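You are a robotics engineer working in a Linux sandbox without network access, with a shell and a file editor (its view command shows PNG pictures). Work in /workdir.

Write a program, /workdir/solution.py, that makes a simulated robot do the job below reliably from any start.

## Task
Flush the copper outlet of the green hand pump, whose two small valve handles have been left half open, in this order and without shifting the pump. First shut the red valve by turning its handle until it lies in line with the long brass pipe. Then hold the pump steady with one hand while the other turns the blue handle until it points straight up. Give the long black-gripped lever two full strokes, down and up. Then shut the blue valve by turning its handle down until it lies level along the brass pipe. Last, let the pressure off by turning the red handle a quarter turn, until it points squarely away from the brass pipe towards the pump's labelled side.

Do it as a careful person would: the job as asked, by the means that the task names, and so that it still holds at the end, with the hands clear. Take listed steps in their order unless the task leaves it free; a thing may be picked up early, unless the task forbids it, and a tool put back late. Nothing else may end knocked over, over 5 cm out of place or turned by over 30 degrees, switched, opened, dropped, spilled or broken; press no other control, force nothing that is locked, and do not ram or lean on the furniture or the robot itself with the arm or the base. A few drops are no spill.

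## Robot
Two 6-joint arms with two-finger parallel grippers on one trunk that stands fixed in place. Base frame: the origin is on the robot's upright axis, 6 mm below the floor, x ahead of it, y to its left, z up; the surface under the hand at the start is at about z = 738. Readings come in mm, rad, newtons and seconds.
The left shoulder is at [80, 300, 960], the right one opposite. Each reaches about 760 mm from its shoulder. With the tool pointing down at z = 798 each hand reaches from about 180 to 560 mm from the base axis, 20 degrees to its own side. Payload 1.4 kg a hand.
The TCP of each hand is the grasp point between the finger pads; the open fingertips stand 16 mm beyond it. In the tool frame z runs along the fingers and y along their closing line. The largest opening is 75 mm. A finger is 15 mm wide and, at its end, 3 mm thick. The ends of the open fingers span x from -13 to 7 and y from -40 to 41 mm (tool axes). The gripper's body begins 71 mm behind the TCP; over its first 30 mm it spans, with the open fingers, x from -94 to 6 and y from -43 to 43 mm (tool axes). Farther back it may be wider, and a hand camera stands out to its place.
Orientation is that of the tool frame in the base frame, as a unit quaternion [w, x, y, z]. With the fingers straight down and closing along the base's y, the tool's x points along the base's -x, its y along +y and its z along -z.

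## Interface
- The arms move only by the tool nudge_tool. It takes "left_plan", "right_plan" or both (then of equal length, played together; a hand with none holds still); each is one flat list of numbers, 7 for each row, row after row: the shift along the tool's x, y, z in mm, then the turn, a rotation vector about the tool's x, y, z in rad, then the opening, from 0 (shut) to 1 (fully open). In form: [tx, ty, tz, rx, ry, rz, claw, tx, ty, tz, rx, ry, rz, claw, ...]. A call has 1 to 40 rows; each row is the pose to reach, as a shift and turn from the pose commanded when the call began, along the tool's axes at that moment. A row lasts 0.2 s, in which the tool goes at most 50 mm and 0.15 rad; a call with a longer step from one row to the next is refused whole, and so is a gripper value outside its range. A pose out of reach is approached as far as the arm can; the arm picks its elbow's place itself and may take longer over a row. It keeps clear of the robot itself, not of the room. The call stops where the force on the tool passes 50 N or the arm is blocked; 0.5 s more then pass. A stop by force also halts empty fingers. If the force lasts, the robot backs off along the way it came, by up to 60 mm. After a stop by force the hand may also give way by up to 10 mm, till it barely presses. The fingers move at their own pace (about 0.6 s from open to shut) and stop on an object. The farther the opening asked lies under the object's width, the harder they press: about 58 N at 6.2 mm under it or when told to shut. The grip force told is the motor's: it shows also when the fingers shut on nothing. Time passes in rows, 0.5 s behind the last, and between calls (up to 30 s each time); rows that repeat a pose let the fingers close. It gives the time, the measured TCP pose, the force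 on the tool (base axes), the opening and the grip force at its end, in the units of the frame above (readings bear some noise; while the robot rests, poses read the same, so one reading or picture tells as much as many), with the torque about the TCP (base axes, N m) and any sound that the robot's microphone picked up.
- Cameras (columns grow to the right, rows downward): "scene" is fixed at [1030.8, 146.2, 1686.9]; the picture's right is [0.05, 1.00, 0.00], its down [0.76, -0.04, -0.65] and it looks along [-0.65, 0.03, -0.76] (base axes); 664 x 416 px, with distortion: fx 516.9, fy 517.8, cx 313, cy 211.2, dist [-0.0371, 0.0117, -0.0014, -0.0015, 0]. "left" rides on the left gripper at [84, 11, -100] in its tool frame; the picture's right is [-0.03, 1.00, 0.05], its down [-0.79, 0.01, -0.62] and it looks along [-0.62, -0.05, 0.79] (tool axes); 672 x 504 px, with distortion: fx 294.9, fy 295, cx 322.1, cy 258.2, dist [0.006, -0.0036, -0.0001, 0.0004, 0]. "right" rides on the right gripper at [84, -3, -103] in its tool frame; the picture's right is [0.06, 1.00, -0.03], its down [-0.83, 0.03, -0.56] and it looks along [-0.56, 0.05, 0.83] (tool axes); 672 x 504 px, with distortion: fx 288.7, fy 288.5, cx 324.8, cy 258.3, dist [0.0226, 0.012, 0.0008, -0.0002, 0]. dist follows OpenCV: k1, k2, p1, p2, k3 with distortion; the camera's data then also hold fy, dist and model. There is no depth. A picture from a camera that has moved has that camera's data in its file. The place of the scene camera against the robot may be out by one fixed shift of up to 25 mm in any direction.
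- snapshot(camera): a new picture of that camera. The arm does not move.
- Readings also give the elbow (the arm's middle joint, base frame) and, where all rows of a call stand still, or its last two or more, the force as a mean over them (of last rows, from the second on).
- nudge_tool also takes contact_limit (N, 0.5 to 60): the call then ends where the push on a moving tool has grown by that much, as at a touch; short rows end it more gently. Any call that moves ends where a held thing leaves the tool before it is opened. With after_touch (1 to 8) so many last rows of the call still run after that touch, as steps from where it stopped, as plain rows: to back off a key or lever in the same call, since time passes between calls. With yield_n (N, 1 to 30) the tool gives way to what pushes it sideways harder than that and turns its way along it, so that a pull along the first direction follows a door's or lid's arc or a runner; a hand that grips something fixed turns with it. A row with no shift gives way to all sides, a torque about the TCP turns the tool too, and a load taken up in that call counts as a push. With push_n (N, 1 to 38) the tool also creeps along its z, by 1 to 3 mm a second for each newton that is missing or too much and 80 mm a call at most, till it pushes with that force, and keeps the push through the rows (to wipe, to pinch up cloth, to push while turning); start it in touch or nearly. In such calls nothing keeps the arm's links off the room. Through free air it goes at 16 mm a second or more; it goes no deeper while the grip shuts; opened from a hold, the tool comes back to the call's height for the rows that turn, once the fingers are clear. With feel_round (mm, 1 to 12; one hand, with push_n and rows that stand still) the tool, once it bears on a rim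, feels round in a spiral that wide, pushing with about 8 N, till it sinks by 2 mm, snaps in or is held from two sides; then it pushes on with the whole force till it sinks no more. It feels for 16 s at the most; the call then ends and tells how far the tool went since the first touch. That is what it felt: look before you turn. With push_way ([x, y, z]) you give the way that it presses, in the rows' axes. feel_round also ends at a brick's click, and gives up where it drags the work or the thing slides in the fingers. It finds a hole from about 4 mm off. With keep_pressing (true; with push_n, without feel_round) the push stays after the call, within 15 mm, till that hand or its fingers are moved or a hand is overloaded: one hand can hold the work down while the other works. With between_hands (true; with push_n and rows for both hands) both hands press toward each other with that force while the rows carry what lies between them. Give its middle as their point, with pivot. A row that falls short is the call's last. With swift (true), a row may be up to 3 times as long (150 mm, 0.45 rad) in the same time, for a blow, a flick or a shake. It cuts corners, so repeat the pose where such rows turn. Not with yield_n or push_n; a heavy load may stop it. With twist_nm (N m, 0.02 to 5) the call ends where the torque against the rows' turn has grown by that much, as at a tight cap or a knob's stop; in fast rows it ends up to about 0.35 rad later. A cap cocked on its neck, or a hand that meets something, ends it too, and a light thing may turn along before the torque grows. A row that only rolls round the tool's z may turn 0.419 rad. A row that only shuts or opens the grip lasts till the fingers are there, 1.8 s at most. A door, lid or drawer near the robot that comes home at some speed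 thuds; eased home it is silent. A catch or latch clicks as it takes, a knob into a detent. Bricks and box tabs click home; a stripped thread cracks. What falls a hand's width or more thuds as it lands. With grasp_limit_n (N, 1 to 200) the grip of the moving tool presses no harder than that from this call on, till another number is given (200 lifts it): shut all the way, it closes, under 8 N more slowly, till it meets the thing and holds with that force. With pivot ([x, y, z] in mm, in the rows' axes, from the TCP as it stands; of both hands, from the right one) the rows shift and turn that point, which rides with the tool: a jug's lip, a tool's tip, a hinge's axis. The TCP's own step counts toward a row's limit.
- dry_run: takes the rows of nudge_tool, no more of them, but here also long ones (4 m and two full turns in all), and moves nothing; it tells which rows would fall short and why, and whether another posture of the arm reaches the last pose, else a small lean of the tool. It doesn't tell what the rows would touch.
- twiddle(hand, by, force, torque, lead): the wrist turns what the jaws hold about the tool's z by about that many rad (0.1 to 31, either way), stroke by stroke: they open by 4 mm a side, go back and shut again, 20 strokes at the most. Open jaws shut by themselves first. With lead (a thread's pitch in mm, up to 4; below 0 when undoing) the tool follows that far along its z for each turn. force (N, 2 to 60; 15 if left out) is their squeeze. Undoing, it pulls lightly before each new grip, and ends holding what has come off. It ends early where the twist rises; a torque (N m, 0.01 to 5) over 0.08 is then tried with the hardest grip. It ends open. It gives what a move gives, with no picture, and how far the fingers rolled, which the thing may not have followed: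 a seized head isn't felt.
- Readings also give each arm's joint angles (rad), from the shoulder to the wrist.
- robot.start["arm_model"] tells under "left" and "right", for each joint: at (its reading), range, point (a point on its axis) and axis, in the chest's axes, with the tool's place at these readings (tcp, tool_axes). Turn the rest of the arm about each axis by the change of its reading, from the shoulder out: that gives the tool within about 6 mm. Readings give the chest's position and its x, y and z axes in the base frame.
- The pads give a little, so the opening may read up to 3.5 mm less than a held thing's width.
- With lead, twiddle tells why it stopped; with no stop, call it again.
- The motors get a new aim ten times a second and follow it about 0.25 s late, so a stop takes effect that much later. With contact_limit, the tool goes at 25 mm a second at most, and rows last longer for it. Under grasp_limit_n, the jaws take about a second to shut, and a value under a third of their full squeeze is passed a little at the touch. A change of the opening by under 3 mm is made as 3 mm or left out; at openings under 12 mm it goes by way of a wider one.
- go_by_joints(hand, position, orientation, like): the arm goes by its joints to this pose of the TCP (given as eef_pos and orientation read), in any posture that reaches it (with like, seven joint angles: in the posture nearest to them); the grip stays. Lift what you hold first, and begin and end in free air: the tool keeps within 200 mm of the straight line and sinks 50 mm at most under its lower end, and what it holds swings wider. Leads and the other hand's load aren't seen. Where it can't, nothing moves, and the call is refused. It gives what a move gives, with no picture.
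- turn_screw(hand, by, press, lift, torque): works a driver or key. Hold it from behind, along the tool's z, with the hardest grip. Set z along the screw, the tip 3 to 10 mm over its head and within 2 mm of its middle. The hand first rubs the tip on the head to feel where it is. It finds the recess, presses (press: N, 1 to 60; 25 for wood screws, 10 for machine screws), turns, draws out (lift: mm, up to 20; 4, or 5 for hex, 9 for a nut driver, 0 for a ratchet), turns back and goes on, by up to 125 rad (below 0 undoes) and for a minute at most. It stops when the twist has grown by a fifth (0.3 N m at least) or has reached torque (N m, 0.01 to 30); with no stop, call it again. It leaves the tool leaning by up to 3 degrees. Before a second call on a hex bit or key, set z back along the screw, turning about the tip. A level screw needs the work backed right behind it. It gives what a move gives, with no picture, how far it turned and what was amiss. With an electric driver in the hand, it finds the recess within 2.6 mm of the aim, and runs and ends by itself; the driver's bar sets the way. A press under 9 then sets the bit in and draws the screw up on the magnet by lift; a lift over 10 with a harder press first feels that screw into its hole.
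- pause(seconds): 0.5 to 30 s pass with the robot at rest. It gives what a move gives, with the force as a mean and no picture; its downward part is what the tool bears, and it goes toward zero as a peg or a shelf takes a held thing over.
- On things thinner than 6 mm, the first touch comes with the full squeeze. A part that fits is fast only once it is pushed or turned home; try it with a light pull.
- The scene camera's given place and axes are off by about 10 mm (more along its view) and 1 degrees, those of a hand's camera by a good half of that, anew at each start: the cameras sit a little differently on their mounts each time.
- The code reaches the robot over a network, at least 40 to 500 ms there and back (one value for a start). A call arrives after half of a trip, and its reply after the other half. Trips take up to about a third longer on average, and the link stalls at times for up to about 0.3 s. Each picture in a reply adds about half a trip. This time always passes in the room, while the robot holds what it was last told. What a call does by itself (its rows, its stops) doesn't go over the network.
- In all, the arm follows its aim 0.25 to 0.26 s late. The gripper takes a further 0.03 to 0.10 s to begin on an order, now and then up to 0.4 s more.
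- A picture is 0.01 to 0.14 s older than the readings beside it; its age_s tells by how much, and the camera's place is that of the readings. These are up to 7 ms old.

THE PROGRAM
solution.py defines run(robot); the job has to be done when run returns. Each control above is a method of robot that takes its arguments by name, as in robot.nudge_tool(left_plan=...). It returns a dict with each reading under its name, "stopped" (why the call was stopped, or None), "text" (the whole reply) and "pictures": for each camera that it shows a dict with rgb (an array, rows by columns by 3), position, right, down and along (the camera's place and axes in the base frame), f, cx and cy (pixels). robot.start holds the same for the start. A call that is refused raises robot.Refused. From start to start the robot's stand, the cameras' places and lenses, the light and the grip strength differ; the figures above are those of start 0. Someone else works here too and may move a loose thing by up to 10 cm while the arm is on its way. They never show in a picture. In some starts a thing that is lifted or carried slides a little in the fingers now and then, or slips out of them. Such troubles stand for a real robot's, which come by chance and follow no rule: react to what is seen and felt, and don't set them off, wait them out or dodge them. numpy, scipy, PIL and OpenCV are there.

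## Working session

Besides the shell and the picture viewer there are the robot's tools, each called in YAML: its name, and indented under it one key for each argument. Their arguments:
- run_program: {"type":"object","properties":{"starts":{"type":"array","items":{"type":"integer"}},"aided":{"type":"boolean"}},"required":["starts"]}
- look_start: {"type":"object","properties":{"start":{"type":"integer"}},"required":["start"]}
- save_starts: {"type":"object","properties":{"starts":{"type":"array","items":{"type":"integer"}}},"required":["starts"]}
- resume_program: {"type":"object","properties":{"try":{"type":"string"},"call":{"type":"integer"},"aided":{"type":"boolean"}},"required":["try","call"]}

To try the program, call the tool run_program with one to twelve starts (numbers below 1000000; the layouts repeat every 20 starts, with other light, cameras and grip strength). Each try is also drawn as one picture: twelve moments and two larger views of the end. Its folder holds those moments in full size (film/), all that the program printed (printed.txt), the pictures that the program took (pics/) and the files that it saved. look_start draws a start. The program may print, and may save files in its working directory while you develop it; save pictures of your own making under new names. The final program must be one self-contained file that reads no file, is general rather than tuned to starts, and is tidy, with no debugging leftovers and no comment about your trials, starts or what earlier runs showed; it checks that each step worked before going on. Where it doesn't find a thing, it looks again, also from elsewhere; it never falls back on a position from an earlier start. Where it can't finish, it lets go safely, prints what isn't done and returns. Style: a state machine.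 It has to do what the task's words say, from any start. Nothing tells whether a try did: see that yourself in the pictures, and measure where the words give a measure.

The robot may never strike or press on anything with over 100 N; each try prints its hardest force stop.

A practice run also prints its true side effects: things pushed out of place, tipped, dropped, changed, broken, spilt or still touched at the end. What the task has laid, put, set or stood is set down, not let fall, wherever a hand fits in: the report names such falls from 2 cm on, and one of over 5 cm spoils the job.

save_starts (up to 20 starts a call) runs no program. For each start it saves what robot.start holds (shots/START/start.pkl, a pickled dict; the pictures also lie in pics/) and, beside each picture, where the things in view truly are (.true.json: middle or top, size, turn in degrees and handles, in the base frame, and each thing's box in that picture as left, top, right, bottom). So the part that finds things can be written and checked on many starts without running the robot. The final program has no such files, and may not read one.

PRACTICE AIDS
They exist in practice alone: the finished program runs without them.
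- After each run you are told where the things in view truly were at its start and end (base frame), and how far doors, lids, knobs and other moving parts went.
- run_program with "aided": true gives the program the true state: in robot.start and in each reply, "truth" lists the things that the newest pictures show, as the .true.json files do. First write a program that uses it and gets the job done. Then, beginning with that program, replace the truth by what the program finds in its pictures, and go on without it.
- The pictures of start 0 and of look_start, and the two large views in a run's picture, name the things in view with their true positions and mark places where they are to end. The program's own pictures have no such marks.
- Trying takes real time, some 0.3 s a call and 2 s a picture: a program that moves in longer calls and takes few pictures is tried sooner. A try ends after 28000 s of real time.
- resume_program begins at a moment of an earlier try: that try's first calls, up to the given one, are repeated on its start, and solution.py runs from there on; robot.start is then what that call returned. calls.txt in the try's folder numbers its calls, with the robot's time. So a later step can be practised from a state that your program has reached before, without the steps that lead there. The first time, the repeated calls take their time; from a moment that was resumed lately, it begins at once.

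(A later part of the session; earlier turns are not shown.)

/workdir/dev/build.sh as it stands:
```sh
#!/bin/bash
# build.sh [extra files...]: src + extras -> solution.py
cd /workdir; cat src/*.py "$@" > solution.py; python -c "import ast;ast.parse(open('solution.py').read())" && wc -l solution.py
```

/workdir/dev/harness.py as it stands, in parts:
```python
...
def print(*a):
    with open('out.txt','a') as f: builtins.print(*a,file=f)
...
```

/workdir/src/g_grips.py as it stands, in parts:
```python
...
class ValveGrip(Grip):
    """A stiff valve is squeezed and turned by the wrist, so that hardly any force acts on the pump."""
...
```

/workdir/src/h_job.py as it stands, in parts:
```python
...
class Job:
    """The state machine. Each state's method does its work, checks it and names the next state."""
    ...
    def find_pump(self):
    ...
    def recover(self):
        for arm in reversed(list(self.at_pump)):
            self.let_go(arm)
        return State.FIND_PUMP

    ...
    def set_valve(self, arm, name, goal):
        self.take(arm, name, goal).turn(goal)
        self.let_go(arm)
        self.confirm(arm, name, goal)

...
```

run_program:
  starts: [1020,4083]
  aided: true

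```text
start 1020: the program ran to its end; ended at 411 s after 252 calls; force stops 0; side effects: none; picture: runs/021_start1020/film.png
truly, at the start (base frame, mm): red release valve middle [568.0, 215.0, 902.0], turned to 45.0 degrees (shut 0.0, open 90.0); green test pump middle [634.0, 200.0, 858.0], turned -85.0 degrees; blue stub valve middle [579.0, 65.0, 927.0], turned to 45.0 degrees (shut 0.0, open 90.0); pump lever middle [672.0, 199.0, 1050.0], turned to -0.0 degrees (shut 0.0, open 36.0); narrow waste elbow middle [461.0, -205.0, 758.0], turned -25.0 degrees; wide waste elbow middle [565.0, -234.0, 761.0], turned -54.0 degrees; cream cleaner flip lid middle [440.0, 515.0, 940.0], turned to -0.0 degrees (shut 0.0, open 150.0); cream cleaner middle [440.0, 515.0, 837.0], turned 37.0 degrees; waste pipe adaptor middle [592.0, -339.0, 760.0], turned -85.0 degrees; brass blanking cap middle [590.0, 166.0, 906.0], turned -85.0 degrees; swept waste bend middle [540.0, -436.0, 761.0], turned -136.0 degrees; pump piston middle [662.0, 304.0, 931.0], slid to 0.0 (shut 0.0, open 39.0); swept waste tee middle [632.0, -286.0, 761.0], turned -50.0 degrees; large push-fit coupler collet middle [476.0, -531.0, 756.0], slid to -0.0 (shut 0.0, open 1.0); large push-fit coupler collar middle [491.0, -526.0, 756.0], turned to -0.0 degrees (shut 0.0, open 90.0); large push-fit coupler middle [509.0, -519.0, 756.0], turned 18.0 degrees
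truly, at the end (base frame, mm): red release valve middle [563.0, 234.0, 902.0], turned to 90.0 degrees (shut 0.0, open 90.0); green test pump middle [634.0, 196.0, 858.0], turned -90.0 degrees; blue stub valve middle [566.0, 58.0, 904.0], turned to -0.0 degrees (shut 0.0, open 90.0); pump lever middle [673.0, 191.0, 1050.0], turned to -0.0 degrees (shut 0.0, open 36.0); pump gauge needle middle [578.0, 319.0, 935.0], turned to 0.0 degrees (shut 0.0, open 270.0); brass blanking cap middle [588.0, 167.0, 906.0], turned -90.0 degrees; cream cleaner flip lid middle [440.0, 515.0, 940.0], turned to -0.0 degrees (shut 0.0, open 150.0); narrow waste elbow middle [461.0, -205.0, 758.0], turned -25.0 degrees; pump piston middle [673.0, 297.0, 931.0], slid to 0.0 (shut 0.0, open 39.0); wide waste elbow middle [565.0, -234.0, 761.0], turned -54.0 degrees
truly, parts that move: red release valve turns from 0 (shut) to 90 (open) degrees: 45 at the start, -0 to 90 on the way, 90 at the end; blue stub valve turns from 0 (shut) to 90 (open) degrees: 45 at the start, -0 to 90 on the way, -0 at the end; pump lever turns from 0 (shut) to 36 (open) degrees: -0 at the start, -0 to 36 on the way, -0 at the end; cream cleaner flip lid turns from 0 (shut) to 150 (open) degrees: -0 at the start, -0 to -0 on the way, -0 at the end; pump piston slides from 0 (shut) to 39 (open) mm: 0 at the start, 0 to 38.5 on the way, 0 at the end; large push-fit coupler collet slides from 0 (shut) to 1 (open) mm: -0 at the start, -0 to -0 on the way, -0 at the end; large push-fit coupler collar turns from 0 (shut) to 90 (open) degrees: -0 at the start, -0 to -0 on the way, -0 at the end; large push-fit coupler collar turns from 0 (shut) to 90 (open) degrees: -0 at the start, -0 to -0 on the way, -0 at the end

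start 4083: the program ran to its end; ended at 354 s after 239 calls; force stops 0; side effects: none; picture: runs/021_start4083/film.png
truly, at the start (base frame, mm): red release valve middle [605.0, 176.0, 875.0], turned to 45.0 degrees (shut 0.0, open 90.0); green test pump middle [669.0, 161.0, 832.0], turned -85.0 degrees; blue stub valve middle [615.0, 29.0, 900.0], turned to 45.0 degrees (shut 0.0, open 90.0); pump lever middle [707.0, 160.0, 1021.0], turned to -0.0 degrees (shut 0.0, open 36.0); narrow waste elbow middle [510.0, -274.0, 734.0], turned -30.0 degrees; lid middle [514.0, 462.0, 940.0], turned -47.0 degrees; cleaner bottle middle [514.0, 462.0, 831.0], turned -47.0 degrees; lid middle [567.0, -164.0, 893.0], turned 151.0 degrees; furniture polish can middle [567.0, -164.0, 806.0], turned 151.0 degrees; swept waste bend middle [541.0, -431.0, 737.0], turned -162.0 degrees; wide waste elbow middle [601.0, -265.0, 737.0], turned -54.0 degrees; waste pipe adaptor middle [627.0, -367.0, 736.0], turned -85.0 degrees; brass blanking cap middle [627.0, 128.0, 879.0], turned -85.0 degrees; pump piston middle [698.0, 263.0, 903.0], slid to 0.0 (shut 0.0, open 39.0); small clip jaw middle [659.0, 397.0, 750.0], turned to -5.0 degrees (shut -5.0, open 20.0); front right small clip lid middle [667.0, 398.0, 756.0], turned to -0.0 degrees (shut 0.0, open 150.0)
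truly, at the end (base frame, mm): red release valve middle [596.0, 193.0, 875.0], turned to 90.0 degrees (shut 0.0, open 90.0); green test pump middle [669.0, 161.0, 832.0], turned -85.0 degrees; blue stub valve middle [614.0, 21.0, 878.0], turned to -0.0 degrees (shut 0.0, open 90.0); pump lever middle [707.0, 160.0, 1021.0], turned to -0.0 degrees (shut 0.0, open 36.0); lid middle [567.0, -164.0, 893.0], turned 151.0 degrees; lid middle [514.0, 462.0, 940.0], turned -47.0 degrees; pump gauge needle middle [603.0, 277.0, 908.0], turned to 0.0 degrees (shut 0.0, open 270.0); brass blanking cap middle [626.0, 129.0, 879.0], turned -85.0 degrees; furniture polish can middle [567.0, -164.0, 806.0], turned 151.0 degrees; cleaner bottle middle [514.0, 462.0, 831.0], turned -47.0 degrees
truly, parts that move: red release valve turns from 0 (shut) to 90 (open) degrees: 45 at the start, -0 to 90 on the way, 90 at the end; blue stub valve turns from 0 (shut) to 90 (open) degrees: 45 at the start, -0 to 90 on the way, -0 at the end; pump lever turns from 0 (shut) to 36 (open) degrees: -0 at the start, -0 to 36 on the way, -0 at the end; pump piston slides from 0 (shut) to 39 (open) mm: 0 at the start, 0 to 37.8 on the way, 0 at the end; small clip jaw turns from -5 (shut) to 20 (open) degrees: -5 at the start, -5 to -5 on the way, -5 at the end; front right small clip lid turns from 0 (shut) to 150 (open) degrees: -0 at the start, -0 to -0 on the way, -0 at the end; large push-fit coupler collet slides from 0 (shut) to 1 (open) mm: -0 at the start, -0 to -0 on the way, -0 at the end; large push-fit coupler collar turns from 0 (shut) to 90 (open) degrees: -0 at the start, -0 to -0 on the way, -0 at the end
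```

```bash
cd /workdir && cp dev/solution_v020.py solution.py; python dev/sum.py 021; cut -c1-170 runs/021_start1020/out.txt | grep -v restate
```

```text
== 021_start1020
 r=43.0 l=35.6 b=45.0
red0 at[0,-1,2]lag3 | n13 end-5.1 true -0 ld0.8/1.2 gap14-15 z2..3 F8 r=0.0 hold[4,0,0]lag3 47.5
blue0 at[1,-2,-1]lag5 | n10 end91.3 true 90 ld1.0/1.7 gap13-14 z-4..-1 F13 b=89.0 l=36.0
lever0 at[-1,0,0]lag4 {#108 heard: thud} | n12 end-1.0 true 0 ld2.2/5.0 gap33-45 z-3..2 F11 | n15 end40.0 true 36 ld1.4/5.0 gap33-45 z0..5 F14 {#136 heard: thud} | n15 end-1.7 true 0 ld2.8/6.0 gap33-45 z-3..2 F9 | n16 end40.2 true 36 ld2.0/7.8 gap33-45 z0..5 F15 l=36.0 hold[0,-1,0]lag3 47.1
blue1 at[3,0,0]lag4 | n18 end-3.9 true -0 ld0.9/1.4 gap13-14 z-2..1 F7 b=1.0
red8 at[1,-3,-1]lag4 | n18 end99.1 true 90 ld0.9/1.2 gap13-16 z-2..1 F6 !!  SURPRISE r=89.0 DONE  minmatch [0.41, 80.0] [0.52, 175.0]
== 021_start4083
 r=45.0 b=44.0 l=36.0
red0 at[1,0,0]lag4 | n8 end-0.6 true -0 ld0.3/0.5 gap14-14 z1..3 F6 r=1.0 hold[-1,1,-1]lag3 46.5
blue0 at[0,0,-1]lag6 | n10 end91.6 true 90 ld0.9/1.7 gap12-14 z-3..-0 F12 b=88.0 l=36.0 look#84l:NONE
lever0 at[0,-1,-1]lag6 {#101 heard: thud} | n13 end-2.4 true 0 ld3.2/6.1 gap33-44 z-3..2 F11 | n15 end39.9 true 36 ld2.2/5.7 gap33-46 z1..5 F15 {#130 heard: thud} | n14 end-2.4 true 0 ld3.4/6.1 gap33-46 z-3..2 F12 | n15 end39.8 true 36 ld1.4/5.0 gap33-46 z1..5 F13 l=36.0 hold[-1,0,0]lag3 46.5
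blue0 at[0,1,-1]lag7 | n18 end-3.8 true -0 ld0.9/1.2 gap13-14 z-2..0 F6 b=-1.0
red8 at[-2,1,0]lag6 | n14 end91.3 true 90 ld0.3/0.9 gap13-14 z0..3 F6 r=89.0 DONE  minmatch [0.44, 68.0] [0.48, 192.0]
look#3 left 0.54 339 [ -50.3 -169.2   35.6] s 0.992
look#4 right 0.54 238 [  9.9  -8.2 -15.4] s 0.970
look#6 left 0.52 518 [-3.5 -4.7 -1.1] s 0.971
  measure red 43.0 TRUE r 45 b 45 l 36 pump [634.0, 200.0, 858.0] -85.0
look#8 right 0.54 375 [ 7.8 -3.9  1.5] s 0.971
  measure lever 35.6 TRUE r 45 b 45 l 36 pump [634.0, 200.0, 858.0] -85.0
  measure blue 45.0 TRUE r 45 b 45 l 36 pump [634.0, 200.0, 858.0] -85.0
look#11 left 0.52 312 [ 1.4 -0.8 -1. ] s 0.968
look#13 left 0.41 287 [-0.7  0.1 -0.3] s 0.969
  creep#20 [ 0.  -0.9  1.5] [ 1.8 -0.9  0.3] lag 3
  fingers 0 14.4 [0.2 1.3 0.3] 57.7 TRUE r 45 b 45 l 36 pump [634.0, 200.0, 858.0] -85.0
take red 0
   > 37.5 40.6 u -0.40 [-0.4 -0.1  2.5] 14.4 [-6.  3.  2.] tq 0.79 r 42 b 45 l 36 pump [634.0, 200.0, 858.0] -85.0
   > 33.6 36.8 u -0.56 [-0.7 -1.6  2.5] 14.4 [-1.  0.  8.] tq 0.82 r 38 b 45 l 36 pump [634.0, 200.0, 858.0] -85.0
   > 29.8 31.6 u -0.71 [-0.6 -3.9  2.7] 14.4 [-8.  1. 12.] tq 0.80 r 33 b 45 l 36 pump [634.0, 200.0, 858.0] -85.0
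   > 24.6 26.5 u -0.80 [-0.  -3.9  2.3] 14.4 [-3. -1. 13.] tq 0.77 r 29 b 45 l 36 pump [634.0, 200.0, 858.0] -85.0
   > 19.5 21.9 u -0.90 [ 0.3 -3.8  2.1] 14.8 [-4. -1. 13.] tq 0.71 r 24 b 45 l 36 pump [634.0, 200.0, 858.0] -85.0
   > 14.9 16.7 u -1.02 [ 0.7 -3.8  2.3] 14.8 [-5. -1. 12.] tq 0.79 r 20 b 45 l 36 pump [634.0, 200.0, 858.0] -85.0
   > 9.7 11.8 u -1.11 [ 1.2 -3.7  1.6] 14.8 [-1. -3. 14.] tq 0.86 r 15 b 45 l 36 pump [634.0, 200.0, 858.0] -85.0
   > 4.8 6.6 u -1.21 [ 1.5 -3.7  1.7] 14.8 [-4. -2. 13.] tq 0.80 r 10 b 45 l 36 pump [634.0, 200.0, 858.0] -85.0
   > 0.0 1.9 u -1.30 [ 1.3 -3.4  1.6] 15.2 [-0. -4. 13.] tq 0.93 r 6 b 45 l 36 pump [634.0, 200.0, 858.0] -85.0
   > -1.6 0.0 u -1.40 [ 1.8 -3.3  1.5] 15.2 [-0. -4. 13.] tq 0.81 r 4 b 45 l 36 pump [634.0, 200.0, 858.0] -85.0
   > -3.5 -2.2 u -1.48 [ 1.9 -2.3  2. ] 15.2 [ 2. -5. 12.] tq 0.88 r 2 b 45 l 36 pump [634.0, 200.0, 858.0] -85.0
   > -5.7 -4.5 u -1.54 [ 2.1 -1.6  2.7] 15.2 [-2. -3. 13.] tq 0.97 r 0 b 45 l 36 pump [634.0, 200.0, 858.0] -85.0
   > -8.0 -5.1 u -1.60 [ 2.5 -1.3  2.5] 15.2 [-2. -3. 11.] tq 1.18 r -0 b 45 l 36 pump [634.0, 200.0, 858.0] -84.0
turned red 0.0 True
  fingers 28 28.1 [-0.2  4.2 -1. ] 0.0 TRUE r 0 b 45 l 36 pump [634.0, 200.0, 858.0] -84.0
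look#39 left 0.52 526 [-0.1 -1.1 -0.6] s 0.968
  measure red 0.0 TRUE r 0 b 45 l 36 pump [634.0, 200.0, 858.0] -84.0
look#42 left 0.53 258 [ 0.8 -1.3 -3.4] s 0.962
look#44 left 0.56 245 [-1.1 -0.1 -0.3] s 0.962
  creep#51 [ 3.9  0.2 -0.3] [-6.6  0.2 -0.2] lag 3
  fingers 0 47.5 [-1.3  0.2  0.7] 18.7 TRUE r 0 b 45 l 36 pump [634.0, 200.0, 858.0] -84.0
look#55 right 0.65 175 [ 4.8 -0.1 -0.5] s 0.963
look#57 right 0.67 196 [-0.4  2.1 -0.1] s 0.962
  creep#63 [ 0.6 -2.4 -1. ] [-3.7 -2.7  0.4] lag 5
  fingers 0 14.1 [-0.5  2.   0. ] 58.2 TRUE r 0 b 45 l 36 pump [634.0, 200.0, 858.0] -84.0
take blue 0
   > 51.6 47.7 u 0.40 [ 1.2  0.2 -2.3] 14.1 [ 0.  1. -0.] tq -0.77 r 0 b 48 l 36 pump [634.0, 200.0, 858.0] -84.0
   > 54.7 51.8 u 0.60 [ 1.8 -0.2 -2. ] 14.1 [-6. -5. -2.] tq -0.99 r 0 b 51 l 36 pump [634.0, 200.0, 858.0] -84.0
   > 58.8 56.6 u 0.74 [ 1.  -1.1 -1.4] 14.1 [-5. -2. -1.] tq -0.86 r 0 b 56 l 36 pump [634.0, 200.0, 858.0] -84.0
   > 63.6 61.7 u 0.85 [ 1.3 -1.1 -1.9] 14.1 [-10.  -8.  -2.] tq -1.12 r 0 b 61 l 36 pump [634.0, 200.0, 858.0] -84.0
   > 68.7 67.2 u 0.94 [ 1.1 -1.4 -2. ] 13.7 [-9. -6. -2.] tq -1.09 r 0 b 66 l 36 pump [634.0, 200.0, 858.0] -84.0
   > 74.2 73.7 u 1.02 [ 1.4 -1.2 -2.6] 13.7 [-1.  3. -1.] tq -0.97 r 0 b 73 l 36 pump [634.0, 200.0, 858.0] -84.0
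   > 80.7 80.1 u 1.05 [ 1.6 -1.2 -3.1] 13.3 [-5. -3. -1.] tq -0.92 r 0 b 79 l 36 pump [634.0, 200.0, 858.0] -84.0
   > 87.1 87.5 u 1.08 [ 1.8 -1.3 -3.8] 12.9 [-6. -3. -1.] tq -0.96 r 0 b 87 l 36 pump [634.0, 200.0, 858.0] -84.0
   > 91.0 90.6 u 1.05 [ 1.9 -0.9 -3.8] 13.3 [-9. -8.  1.] tq -1.43 r 0 b 90 l 36 pump [634.0, 200.0, 858.0] -84.0
   > 94.1 91.3 u 1.07 [ 1.8 -0.9 -4. ] 13.7 [-6. -5. -0.] tq -1.67 r 0 b 90 l 36 pump [634.0, 200.0, 858.0] -84.0
turned blue 90.0 True
  fingers 28 28.1 [-0.1 -1.3  0.4] 0.0 TRUE r 0 b 90 l 36 pump [634.0, 200.0, 858.0] -84.0
look#79 right 0.52 339 [-2.6  0.7  1.3] s 0.963
  measure blue 89.0 TRUE r 0 b 90 l 36 pump [634.0, 200.0, 858.0] -84.0
  fingers 75.0 74.9 [0.1 0.1 0.1] 0.1 TRUE r 0 b 90 l 36 pump [634.0, 200.0, 858.0] -84.0
look#83 right 0.53 361 [-0.3  0.6 -0.3] s 0.962
  measure lever 36.0 TRUE r 0 b 90 l 36 pump [634.0, 200.0, 858.0] -84.0
look#87 left 0.47 220 [-0.7  0.3 -1.3] s 0.963
look#89 left 0.49 127 [ 0.2  0.3 -1.2] s 0.962
look#91 left 0.55 80 [-1.3 -1.7  0.1] s 0.962
  creep#98 [-0.7  0.  -0.4] [-6.   0.5 -0.8] lag 4
  fingers 45 44.8 [ 0.5 -0.8  0.6] 0.1 TRUE r 0 b 90 l 36 pump [634.0, 200.0, 858.0] -84.0
take lever 0
   > 31.7 34.9 u 0.00 [ 0.4 -0.6  1.7] 45.2 [-5.  2.  0.] tq 0.06 r 0 b 90 l 36 pump [634.0, 200.0, 858.0] -84.0
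   > 30.4 31.8 u -0.42 [ 0.8  0.1 -0.7] 45.2 [1. 1. 2.] tq 0.09 r 0 b 90 l 33 pump [634.0, 200.0, 858.0] -84.0
   > 27.3 26.4 u -0.60 [ 1.1  0.8 -2.5] 41.4 [-2.  2.  2.] tq 0.09 r 0 b 90 l 27 pump [634.0, 200.0, 858.0] -84.0
   > 21.9 21.2 u -0.48 [ 1.7  1.1 -2.9] 41.4 [-6.  1.  1.] tq 0.09 r 0 b 90 l 21 pump [634.0, 200.0, 858.0] -84.0
   > 16.7 17.8 u -0.38 [ 1.1  0.5 -1. ] 37.2 [-5.  1.  0.] tq 0.10 r 0 b 90 l 18 pump [634.0, 200.0, 858.0] -84.0
   > 13.3 13.3 u -0.53 [ 0.4  0.7 -1.3] 37.2 [-10.   0.   2.] tq 0.03 r 0 b 90 l 13 pump [634.0, 200.0, 858.0] -84.0
   > 8.8 10.0 u -0.54 [ 1.1  0.5 -0.8] 33.4 [-11.   1.   2.] tq 0.08 r 0 b 90 l 10 pump [634.0, 200.0, 858.0] -84.0
   > 5.5 5.4 u -0.69 [ 1.4  1.  -1.3] 33.4 [-9.  2.  2.] tq 0.01 r 0 b 90 l 5 pump [634.0, 200.0, 858.0] -84.0
  text#108 heard: thud
   > 0.9 0.7 u -0.68 [ 0.   1.1 -1.4] 33.4 [-7.  1.  2.] tq 0.10 r 0 b 90 l 0 pump [634.0, 200.0, 858.0] -84.0
   > -1.6 -0.3 u -0.65 [-0.5 -0.3  0.2] 33.4 [-5.  0.  3.] tq 0.09 r 0 b 90 l 0 pump [634.0, 200.0, 858.0] -84.0
   > -2.5 -0.8 u -0.82 [-1.7 -1.5  1.4] 33.8 [-10.   1.   4.] tq 0.11 r 0 b 90 l 0 pump [634.0, 200.0, 858.0] -84.0
   > -3.1 -1.0 u -1.04 [-1.5 -1.5  1.5] 33.8 [-4.  0.  5.] tq 0.12 r 0 b 90 l 0 pump [634.0, 200.0, 858.0] -84.0
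turned lever 0.0 True
   > 3.5 0.5 u -0.68 [-0.7 -2.6  3.1] 33.8 [14. -2.  1.] tq 0.04 r 0 b 90 l 2 pump [634.0, 200.0, 858.0] -84.0
   > 5.0 4.3 u -0.29 [-1.8 -2.9  3.8] 33.4 [-3.  0. -0.] tq -0.02 r 0 b 90 l 5 pump [634.0, 200.0, 858.0] -84.0
   > 8.8 9.5 u -0.20 [-0.9 -2.7  4.4] 33.4 [13. -2. -1.] tq -0.07 r 0 b 90 l 10 pump [634.0, 200.0, 858.0] -84.0
   > 14.0 14.0 u -0.29 [-2.5 -2.5  4.6] 36.9 [12. -1.  0.] tq -0.05 r 0 b 90 l 15 pump [634.0, 200.0, 858.0] -84.0
   > 18.5 16.9 u -0.29 [-3.3 -1.7  3.7] 36.9 [ 7. -1.  0.] tq -0.10 r 0 b 90 l 18 pump [634.0, 200.0, 858.0] -84.0
   > 21.4 21.4 u -0.08 [-2.6 -1.3  3.5] 41.0 [ 9. -1.  1.] tq -0.04 r 0 b 90 l 22 pump [634.0, 200.0, 858.0] -84.0
   > 25.9 26.0 u -0.08 [-3.6 -0.6  3.2] 41.0 [ 7. -0.  1.] tq -0.03 r 0 b 90 l 26 pump [634.0, 200.0, 858.0] -84.0
   > 30.5 29.7 u -0.09 [-3.7 -0.   2.5] 44.8 [ 7.  0. -1.] tq -0.04 r 0 b 90 l 31 pump [634.0, 200.0, 858.0] -84.0
   > 34.2 34.0 u 0.00 [-6.   0.6  3.4] 44.8 [4. 1. 2.] tq -0.07 r 0 b 90 l 34 pump [634.0, 200.0, 858.0] -84.0
   > 36.2 35.5 u 0.04 [-4.4  0.5  2.6] 44.8 [ 9. -1. -1.] tq -0.02 r 0 b 90 l 36 pump [634.0, 200.0, 858.0] -84.0
   > 37.7 37.0 u 0.13 [-2.6  0.4  1.4] 44.8 [ 5. -1. -0.] tq -0.02 r 0 b 90 l 36 pump [634.0, 200.0, 858.0] -84.0
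   > 39.2 39.1 u 0.23 [-2.5  0.3  2. ] 44.8 [ 4. -1.  0.] tq 0.01 r 0 b 90 l 36 pump [634.0, 200.0, 858.0] -84.0
   > 41.3 39.5 u 0.25 [-3.4  1.1  0.5] 44.8 [ 5. -2. -1.] tq 0.00 r 0 b 90 l 36 pump [634.0, 200.0, 858.0] -84.0
   > 41.7 39.7 u 0.49 [-3.7  1.1  0.4] 45.2 [ 4. -3. -2.] tq 0.06 r 0 b 90 l 36 pump [634.0, 200.0, 858.0] -84.0
   > 42.0 40.0 u 0.75 [-3.8  1.1  0.4] 45.2 [ 6. -3. -4.] tq 0.18 r 0 b 90 l 36 pump [634.0, 200.0, 858.0] -84.0
turned lever 36.0 True
   > 35.5 37.2 u 0.23 [-1.4  0.   1.5] 44.8 [-1.  1. -4.] tq 0.09 r 0 b 90 l 36 pump [634.0, 200.0, 858.0] -84.0
   > 32.7 34.9 u 0.01 [-3.2  0.6  1.3] 44.8 [ 1.  1. -0.] tq 0.03 r 0 b 90 l 36 pump [634.0, 200.0, 858.0] -84.0
   > 30.4 32.2 u -0.28 [-2.8  0.9 -0.3] 44.8 [2. 2. 2.] tq 0.09 r 0 b 90 l 33 pump [634.0, 200.0, 858.0] -84.0
   > 27.7 27.2 u -0.51 [-1.7  1.1 -2.1] 41.0 [-4.  2.  2.] tq 0.04 r 0 b 90 l 28 pump [634.0, 200.0, 858.0] -84.0
   > 22.7 22.5 u -0.45 [-1.3  1.3 -2.4] 41.0 [-6.  2. -1.] tq 0.12 r 0 b 90 l 23 pump [634.0, 200.0, 858.0] -84.0
   > 18.0 18.3 u -0.42 [-0.8  1.5 -2.8] 37.2 [-6.  2.  2.] tq 0.04 r 0 b 90 l 18 pump [634.0, 200.0, 858.0] -84.0
   > 13.8 14.1 u -0.46 [-0.4  1.3 -2.3] 37.2 [1. 1. 3.] tq 0.07 r 0 b 90 l 14 pump [634.0, 200.0, 858.0] -84.0
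   > 9.6 10.1 u -0.50 [-0.4  1.3 -2. ] 33.4 [-3.  1.  2.] tq 0.06 r 0 b 90 l 10 pump [634.0, 200.0, 858.0] -84.0
   > 5.6 5.9 u -0.57 [-0.2  1.3 -2. ] 33.4 [-5.  0.  2.] tq 0.10 r 0 b 90 l 5 pump [634.0, 200.0, 858.0] -84.0
  text#136 heard: thud
   > 1.4 1.9 u -0.60 [-0.6  0.7 -1.1] 33.4 [-5.  0.  2.] tq 0.07 r 0 b 90 l 2 pump [634.0, 200.0, 858.0] -84.0
   > -0.4 -0.1 u -0.66 [-1.6  0.  -0.4] 33.4 [-9.  2.  2.] tq 0.05 r 0 b 90 l 0 pump [634.0, 200.0, 858.0] -84.0
   > -2.3 -0.5 u -0.70 [-2.2 -1.   0.7] 33.4 [-6.  1.  4.] tq 0.05 r 0 b 90 l 0 pump [634.0, 200.0, 858.0] -84.0
   > -2.7 -0.9 u -0.94 [-2.8 -1.3  1. ] 33.4 [-7.  1.  5.] tq 0.02 r 0 b 90 l 0 pump [634.0, 200.0, 858.0] -84.0
   > -3.1 -1.2 u -1.18 [-2.9 -1.7  1.4] 33.4 [-2.  0.  5.] tq 0.07 r 0 b 90 l 0 pump [634.0, 200.0, 858.0] -84.0
   > -3.4 -1.7 u -1.44 [-3.4 -2.3  1.9] 33.8 [-6.  0.  6.] tq 0.07 r 0 b 90 l 0 pump [634.0, 200.0, 858.0] -84.0
turned lever 0.0 True
   > 2.8 0.1 u -0.66 [-1.2 -3.2  3.8] 33.4 [13. -2.  1.] tq -0.07 r 0 b 90 l 1 pump [634.0, 200.0, 858.0] -84.0
   > 4.6 4.9 u -0.31 [-2.3 -3.3  4.4] 33.4 [ 6. -1.  0.] tq -0.07 r 0 b 90 l 6 pump [634.0, 200.0, 858.0] -84.0
   > 9.4 9.8 u -0.34 [-2.6 -3.1  5. ] 33.4 [15. -2.  0.] tq -0.02 r 0 b 90 l 11 pump [634.0, 200.0, 858.0] -84.0
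   > 14.3 13.0 u -0.40 [-3.4 -2.3  4. ] 37.6 [10. -2.  0.] tq -0.03 r 0 b 90 l 14 pump [634.0, 200.0, 858.0] -84.0
   > 17.5 16.8 u -0.23 [-3.8 -2.   4.2] 37.6 [8. 0. 2.] tq -0.09 r 0 b 90 l 18 pump [634.0, 200.0, 858.0] -84.0
   > 21.3 21.3 u -0.13 [-4.1 -1.   3.2] 40.7 [12. -1. -0.] tq -0.05 r 0 b 90 l 22 pump [634.0, 200.0, 858.0] -84.0
   > 25.8 24.7 u -0.14 [-4.7 -0.4  2.8] 40.7 [ 8. -1. -0.] tq -0.01 r 0 b 90 l 25 pump [634.0, 200.0, 858.0] -84.0
   > 29.2 29.0 u -0.00 [-4.6 -0.1  3.1] 40.7 [ 5. -1. -3.] tq -0.04 r 0 b 90 l 29 pump [634.0, 200.0, 858.0] -84.0
   > 33.5 33.1 u 0.03 [-5.4  0.1  4. ] 44.8 [ 7. -1. -0.] tq -0.08 r 0 b 90 l 34 pump [634.0, 200.0, 858.0] -84.0
   > 36.0 35.7 u 0.09 [-5.4  0.7  2.8] 44.8 [ 7. -1. -2.] tq -0.02 r 0 b 90 l 36 pump [634.0, 200.0, 858.0] -84.0
   > 38.0 37.6 u 0.12 [-2.7  0.2  2.3] 44.8 [ 5. -0.  0.] tq -0.02 r 0 b 90 l 36 pump [634.0, 200.0, 858.0] -84.0
   > 39.9 39.0 u 0.17 [-2.   0.2  1.8] 44.8 [ 5. -1. -1.] tq 0.01 r 0 b 90 l 36 pump [634.0, 200.0, 858.0] -84.0
   > 41.3 39.5 u 0.28 [-2.9  0.9  0.4] 44.8 [ 4. -1. -1.] tq 0.01 r 0 b 90 l 36 pump [634.0, 200.0, 858.0] -84.0
   > 41.7 39.7 u 0.51 [-3.2  0.9  0.6] 44.8 [ 3. -2. -2.] tq -0.02 r 0 b 90 l 36 pump [634.0, 200.0, 858.0] -84.0
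   > 41.9 39.9 u 0.78 [-3.9  1.1  0.4] 44.8 [ 4. -4. -3.] tq 0.13 r 0 b 90 l 36 pump [634.0, 200.0, 858.0] -84.0
   > 42.1 40.2 u 1.05 [-3.8  1.1  0.6] 45.2 [ 3. -5. -6.] tq 0.08 r 0 b 90 l 36 pump [634.0, 200.0, 858.0] -84.0
turned lever 36.0 True
  fingers 50 49.8 [ 0.5 -0.2  0.5] 0.0 TRUE r 0 b 90 l 36 pump [634.0, 200.0, 858.0] -84.0
look#162 right 0.54 366 [ 0.5 -0.  -0.1] s 0.962
  measure lever 36.0 TRUE r 0 b 90 l 36 pump [634.0, 200.0, 858.0] -84.0
look#165 left 0.55 253 [-0.8 -1.2  0.2] s 0.964
look#167 left 0.56 239 [-0.9  0.  -0.6] s 0.964
  creep#174 [-0.3 -0.8  0.1] [-5.3 -0.1  1.5] lag 3
  fingers 0 47.1 [-0.7  0.6  0.8] 18.1 TRUE r 0 b 90 l 36 pump [634.0, 200.0, 858.0] -84.0
look#178 right 0.60 313 [ 3.5 -1.4 -2.8] s 0.961
look#180 right 0.57 271 [ 0.4  1.2 -0.4] s 0.960
  creep#187 [ 3.1 -0.3  0.1] [0.8 1.2 0.3] lag 4
  fingers 0 13.3 [ 0.5 -1.2  0.1] 58.1 TRUE r 0 b 90 l 36 pump [634.0, 200.0, 858.0] -84.0
take blue 1
   > 83.1 86.5 u -0.40 [ 2.2 -1.1  0.4] 13.3 [ 4.  5. -2.] tq 0.69 r 0 b 88 l 36 pump [634.0, 200.0, 858.0] -84.0
   > 79.5 82.6 u -0.57 [ 2.  -0.8  0.3] 13.3 [ 2.  2. -0.] tq 0.80 r 0 b 84 l 36 pump [634.0, 200.0, 858.0] -84.0
   > 75.6 77.7 u -0.72 [ 1.7 -0.4  0.2] 13.3 [2. 1. 0.] tq 0.80 r 0 b 80 l 36 pump [634.0, 200.0, 858.0] -84.0
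   > 70.7 72.3 u -0.83 [ 1.1 -0.2  0.5] 13.3 [ 4.  3. -1.] tq 0.89 r 0 b 74 l 36 pump [634.0, 200.0, 858.0] -84.0
   > 65.3 66.7 u -0.91 [ 1.1 -0.2  0.7] 13.3 [ 4.  6. -2.] tq 0.98 r 0 b 69 l 36 pump [634.0, 200.0, 858.0] -84.0
   > 59.7 60.5 u -0.98 [1.4 0.2 0.4] 13.7 [ 1.  1. -1.] tq 0.81 r 0 b 63 l 36 pump [634.0, 200.0, 858.0] -84.0
   > 53.5 55.1 u -1.02 [0.9 0.1 0.6] 13.7 [ 2.  2. -2.] tq 1.03 r 0 b 58 l 36 pump [634.0, 200.0, 858.0] -84.0
   > 48.1 48.6 u -1.10 [0.7 0.5 0.3] 14.1 [ 3.  4. -0.] tq 1.04 r 0 b 52 l 36 pump [634.0, 200.0, 858.0] -84.0
   > 41.6 41.5 u -1.13 [1.3 0.5 0.2] 14.1 [ 1.  2. -1.] tq 0.84 r 0 b 44 l 36 pump [634.0, 200.0, 858.0] -84.0
   > 34.5 35.0 u -1.12 [ 1.4  0.7 -0.3] 14.1 [ 1.  1. -0.] tq 0.86 r 0 b 37 l 36 pump [634.0, 200.0, 858.0] -84.0
   > 28.0 28.5 u -1.15 [ 2.3  0.6 -1.1] 14.1 [-2. -3.  1.] tq 0.92 r 0 b 31 l 36 pump [634.0, 200.0, 858.0] -84.0
   > 21.5 22.5 u -1.17 [ 0.9  0.2 -0.5] 14.1 [ 1. -1.  2.] tq 0.98 r 0 b 25 l 36 pump [634.0, 200.0, 858.0] -84.0
   > 15.5 15.6 u -1.22 [ 2.1  0.8 -1.5] 14.1 [ 3.  1. -1.] tq 0.83 r 0 b 18 l 36 pump [634.0, 200.0, 858.0] -84.0
   > 8.6 8.8 u -1.23 [ 2.4  0.1 -1.6] 14.1 [-3. -2.  2.] tq 0.86 r 0 b 11 l 36 pump [634.0, 200.0, 858.0] -84.0
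   > 1.8 2.4 u -1.24 [ 2.2  0.1 -1.8] 14.1 [ 1. -1.  2.] tq 1.09 r 0 b 5 l 36 pump [634.0, 200.0, 858.0] -84.0
   > -1.1 -1.6 u -1.26 [ 2.2 -1.  -1.4] 14.1 [-3. -5.  2.] tq 0.77 r 0 b 1 l 36 pump [634.0, 200.0, 858.0] -84.0
   > -5.1 -2.8 u -1.24 [ 2.2 -1.4 -1.4] 14.1 [-1. -2.  1.] tq 1.24 r 0 b -0 l 36 pump [634.0, 200.0, 858.0] -84.0
   > -6.3 -3.9 u -1.36 [ 2.2 -1.4 -1.3] 14.4 [-4. -4.  1.] tq 1.40 r 0 b -0 l 36 pump [634.0, 200.0, 858.0] -84.0
turned blue 0.0 True
  fingers 28 28.1 [-0.8  0.5  0.8] 0.0 TRUE r 0 b -0 l 36 pump [634.0, 200.0, 858.0] -84.0
look#211 right 0.54 344 [-1.6 -2.6 -0.6] s 0.959
  measure blue 1.0 TRUE r 0 b -0 l 36 pump [634.0, 200.0, 858.0] -84.0
  fingers 75.0 74.9 [-0.   0.7 -0. ] 0.1 TRUE r 0 b -0 l 36 pump [634.0, 200.0, 858.0] -84.0
look#218 left 0.41 323 [ 1.3  0.2 -1.4] s 0.958
look#220 left 0.47 302 [-0.8 -0.6 -0.7] s 0.959
  creep#226 [ 1.1 -2.9 -1.2] [-2.6  0.6  0.7] lag 4
  fingers 0 14.4 [-0.1  2.2  0.3] 57.7 TRUE r -0 b -0 l 36 pump [634.0, 200.0, 858.0] -84.0
take red 8
   > 7.3 3.2 u 0.40 [ 2.1  0.1 -0.7] 14.4 [-3. -0.  4.] tq -0.88 r 2 b -0 l 36 pump [634.0, 200.0, 858.0] -84.0
   > 10.2 6.8 u 0.60 [ 1.4  1.2 -0. ] 14.4 [-1. -0. 11.] tq -1.01 r 4 b -0 l 36 pump [634.0, 200.0, 858.0] -84.0
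   > 13.8 10.2 u 0.78 [1.3 2.9 0.2] 14.4 [ 1.  1. 15.] tq -0.93 r 7 b -0 l 36 pump [634.0, 200.0, 858.0] -84.0
   > 17.2 14.5 u 0.95 [2.  2.6 0.3] 14.8 [-1.  2. 14.] tq -0.99 r 10 b -0 l 36 pump [634.0, 200.0, 858.0] -84.0
   > 21.5 19.1 u 1.09 [2.3 1.6 0.4] 15.2 [-3.  2. 14.] tq -0.92 r 14 b -0 l 36 pump [634.0, 200.0, 858.0] -84.0
   > 26.1 24.7 u 1.21 [2.7 1.2 0.5] 15.6 [-2.  2. 14.] tq -0.95 r 19 b -0 l 36 pump [634.0, 200.0, 858.0] -84.0
   > 31.7 30.4 u 1.28 [3.1 0.4 0.5] 15.6 [ 1.  2. 14.] tq -0.96 r 24 b -0 l 36 pump [634.0, 200.0, 858.0] -84.0
   > 37.4 36.7 u 1.34 [ 3.6 -0.5  0.5] 16.0 [-3.  3. 13.] tq -0.94 r 30 b -0 l 36 pump [634.0, 200.0, 858.0] -84.0
   > 43.7 43.7 u 1.38 [ 4.  -0.8  0.4] 16.0 [-1.  3. 13.] tq -0.90 r 37 b -0 l 36 pump [634.0, 200.0, 858.0] -84.0
   > 50.7 50.9 u 1.38 [ 4.4 -1.7  0.3] 16.0 [ 1.  3. 15.] tq -0.89 r 44 b -0 l 36 pump [634.0, 200.0, 858.0] -84.0
   > 57.9 57.9 u 1.37 [ 3.8 -1.9 -0.1] 15.6 [ 4.  2. 16.] tq -0.99 r 52 b -0 l 36 pump [634.0, 200.0, 858.0] -84.0
   > 64.9 65.5 u 1.37 [ 3.8 -2.  -1.3] 15.6 [-4.  4. 14.] tq -0.92 r 60 b -0 l 36 pump [634.0, 200.0, 858.0] -84.0
   > 72.5 73.4 u 1.34 [ 2.6 -3.  -2.4] 14.8 [ 2.  2. 17.] tq -0.90 r 69 b -0 l 36 pump [634.0, 200.0, 858.0] -84.0
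   > 80.4 83.1 u 1.29 [ 2.6 -2.9 -1.9] 13.7 [-3.  1. 15.] tq -0.82 r 81 b -0 l 36 pump [634.0, 200.0, 858.0] -84.0
   > 90.0 91.7 u 1.16 [ 2.5 -2.2 -1.4] 13.3 [-2.  1. 15.] tq -0.77 r 90 b -0 l 36 pump [634.0, 200.0, 858.0] -84.0
   > 95.2 94.2 u 1.07 [ 1.6 -1.2 -0.5] 13.7 [-4.  2. 14.] tq -1.05 r 90 b -0 l 36 pump [634.0, 199.0, 858.0] -86.0
   > 97.7 96.8 u 1.12 [ 0.4 -0.5  0.6] 13.7 [-4.  2. 14.] tq -1.12 r 90 b -0 l 36 pump [634.0, 197.0, 858.0] -88.0
   > 100.3 99.1 u 1.17 [-0.7  0.1  0.9] 14.1 [ 4.  1. 15.] tq -1.22 r 90 b -0 l 36 pump [634.0, 196.0, 858.0] -90.0
turned red 90.0 True
  fingers 28 28.5 [2.2 0.9 0. ] 0.0 TRUE r 90 b -0 l 36 pump [634.0, 196.0, 858.0] -90.0
  SURPRISE
look#250 left 0.50 507 [ -3.6 -13.2  -0. ] s 0.958
  measure red 89.0 TRUE r 90 b -0 l 36 pump [634.0, 196.0, 858.0] -90.0
Done: the outlet is flushed, the blue valve is shut and the red valve is open.
```

```bash
cd /workdir; grep -h "fingers 0 1[0-9]" runs/0{15,16,17,21}*/out.txt | awk '{for(i=1;i<=NF;i++) if($i=="TRUE") print int($(i-1))}' | sort -n | uniq -c; cat > dev/exp7.py <<'EOF'


def run(robot):
    job=Job(robot); job.find_pump(); ValveGrip.extra=1100; ValveGrip.beyond=13
    for press in (30, 40):
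        ValveGrip.weight=lambda self: press*abs(self.hinge.axis[2])
        for goal in (0, 90):
            print('PRESS', press)
            try: job.set_valve(job.left,'red',goal)
            except Trouble as t: print(t); job.recover(); job.find_pump()
EOF
dev/build.sh dev/exp7.py dev/harness.py
```

```text
      1 50
      7 51
     13 52
      9 53
      4 54
      4 55
      3 56
     11 57
      9 58
     13 59
      6 60
1211 solution.py
```

run_program:
  starts: [1020]
  aided: true

```text
start 1020: the program ran to its end; ended at 247 s after 145 calls; force stops 0; side effects: none; picture: runs/022_start1020/film.png
truly, at the start (base frame, mm): red release valve middle [568.0, 215.0, 902.0], turned to 45.0 degrees (shut 0.0, open 90.0); green test pump middle [634.0, 200.0, 858.0], turned -85.0 degrees; blue stub valve middle [579.0, 65.0, 927.0], turned to 45.0 degrees (shut 0.0, open 90.0); pump lever middle [672.0, 199.0, 1050.0], turned to -0.0 degrees (shut 0.0, open 36.0); narrow waste elbow middle [461.0, -205.0, 758.0], turned -25.0 degrees; wide waste elbow middle [565.0, -234.0, 761.0], turned -54.0 degrees; cream cleaner flip lid middle [440.0, 515.0, 940.0], turned to -0.0 degrees (shut 0.0, open 150.0); cream cleaner middle [440.0, 515.0, 837.0], turned 37.0 degrees; waste pipe adaptor middle [592.0, -339.0, 760.0], turned -85.0 degrees; brass blanking cap middle [590.0, 166.0, 906.0], turned -85.0 degrees; swept waste bend middle [540.0, -436.0, 761.0], turned -136.0 degrees; pump piston middle [662.0, 304.0, 931.0], slid to 0.0 (shut 0.0, open 39.0); swept waste tee middle [632.0, -286.0, 761.0], turned -50.0 degrees; large push-fit coupler collet middle [476.0, -531.0, 756.0], slid to -0.0 (shut 0.0, open 1.0); large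 push-fit coupler collar middle [491.0, -526.0, 756.0], turned to -0.0 degrees (shut 0.0, open 90.0); large push-fit coupler middle [509.0, -519.0, 756.0], turned 18.0 degrees
truly, at the end (base frame, mm): red release valve middle [560.0, 231.0, 902.0], turned to 90.0 degrees (shut 0.0, open 90.0); green test pump middle [634.0, 200.0, 858.0], turned -85.0 degrees; blue stub valve middle [579.0, 65.0, 927.0], turned to 44.8 degrees (shut 0.0, open 90.0); pump lever middle [673.0, 199.0, 1050.0], turned to -0.0 degrees (shut 0.0, open 36.0); pump gauge needle middle [565.0, 317.0, 935.0], turned to 0.0 degrees (shut 0.0, open 270.0); brass blanking cap middle [590.0, 166.0, 906.0], turned -85.0 degrees; pump piston middle [662.0, 304.0, 931.0], slid to 0.0 (shut 0.0, open 39.0); cream cleaner flip lid middle [440.0, 515.0, 940.0], turned to -0.0 degrees (shut 0.0, open 150.0); cream cleaner middle [440.0, 515.0, 837.0], turned 37.0 degrees; small clip jaw middle [622.0, 440.0, 774.0], turned to -5.0 degrees (shut -5.0, open 20.0); front right small clip lid middle [631.0, 441.0, 780.0], turned to -0.0 degrees (shut 0.0, open 150.0); back right small clip lid middle [668.0, 445.0, 780.0], turned to -0.0 degrees (shut 0.0, open 150.0); front right large clip lid middle [716.0, 449.0, 786.0], turned to -0.0 degrees (shut 0.0, open 150.0); narrow waste elbow middle [461.0, -205.0, 758.0], turned -25.0 degrees; large clip jaw middle [727.0, 450.0, 778.0], turned to -5.0 degrees (shut -5.0, open 20.0); long plastic pipe middle [661.0, 512.0, 772.0], turned -85.0 degrees
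truly, parts that move: red release valve turns from 0 (shut) to 90 (open) degrees: 45 at the start, -0 to 90 on the way, 90 at the end; blue stub valve turns from 0 (shut) to 90 (open) degrees: 45 at the start, 44.8 to 45 on the way, 44.8 at the end; pump lever turns from 0 (shut) to 36 (open) degrees: -0 at the start, -0 to -0 on the way, -0 at the end; cream cleaner flip lid turns from 0 (shut) to 150 (open) degrees: -0 at the start, -0 to -0 on the way, -0 at the end; pump piston slides from 0 (shut) to 39 (open) mm: 0 at the start, 0 to 0 on the way, 0 at the end; large push-fit coupler collet slides from 0 (shut) to 1 (open) mm: -0 at the start, -0 to -0 on the way, -0 at the end; large push-fit coupler collar turns from 0 (shut) to 90 (open) degrees: -0 at the start, -0 to -0 on the way, -0 at the end; large push-fit coupler collar turns from 0 (shut) to 90 (open) degrees: -0 at the start, -0 to -0 on the way, -0 at the end
```

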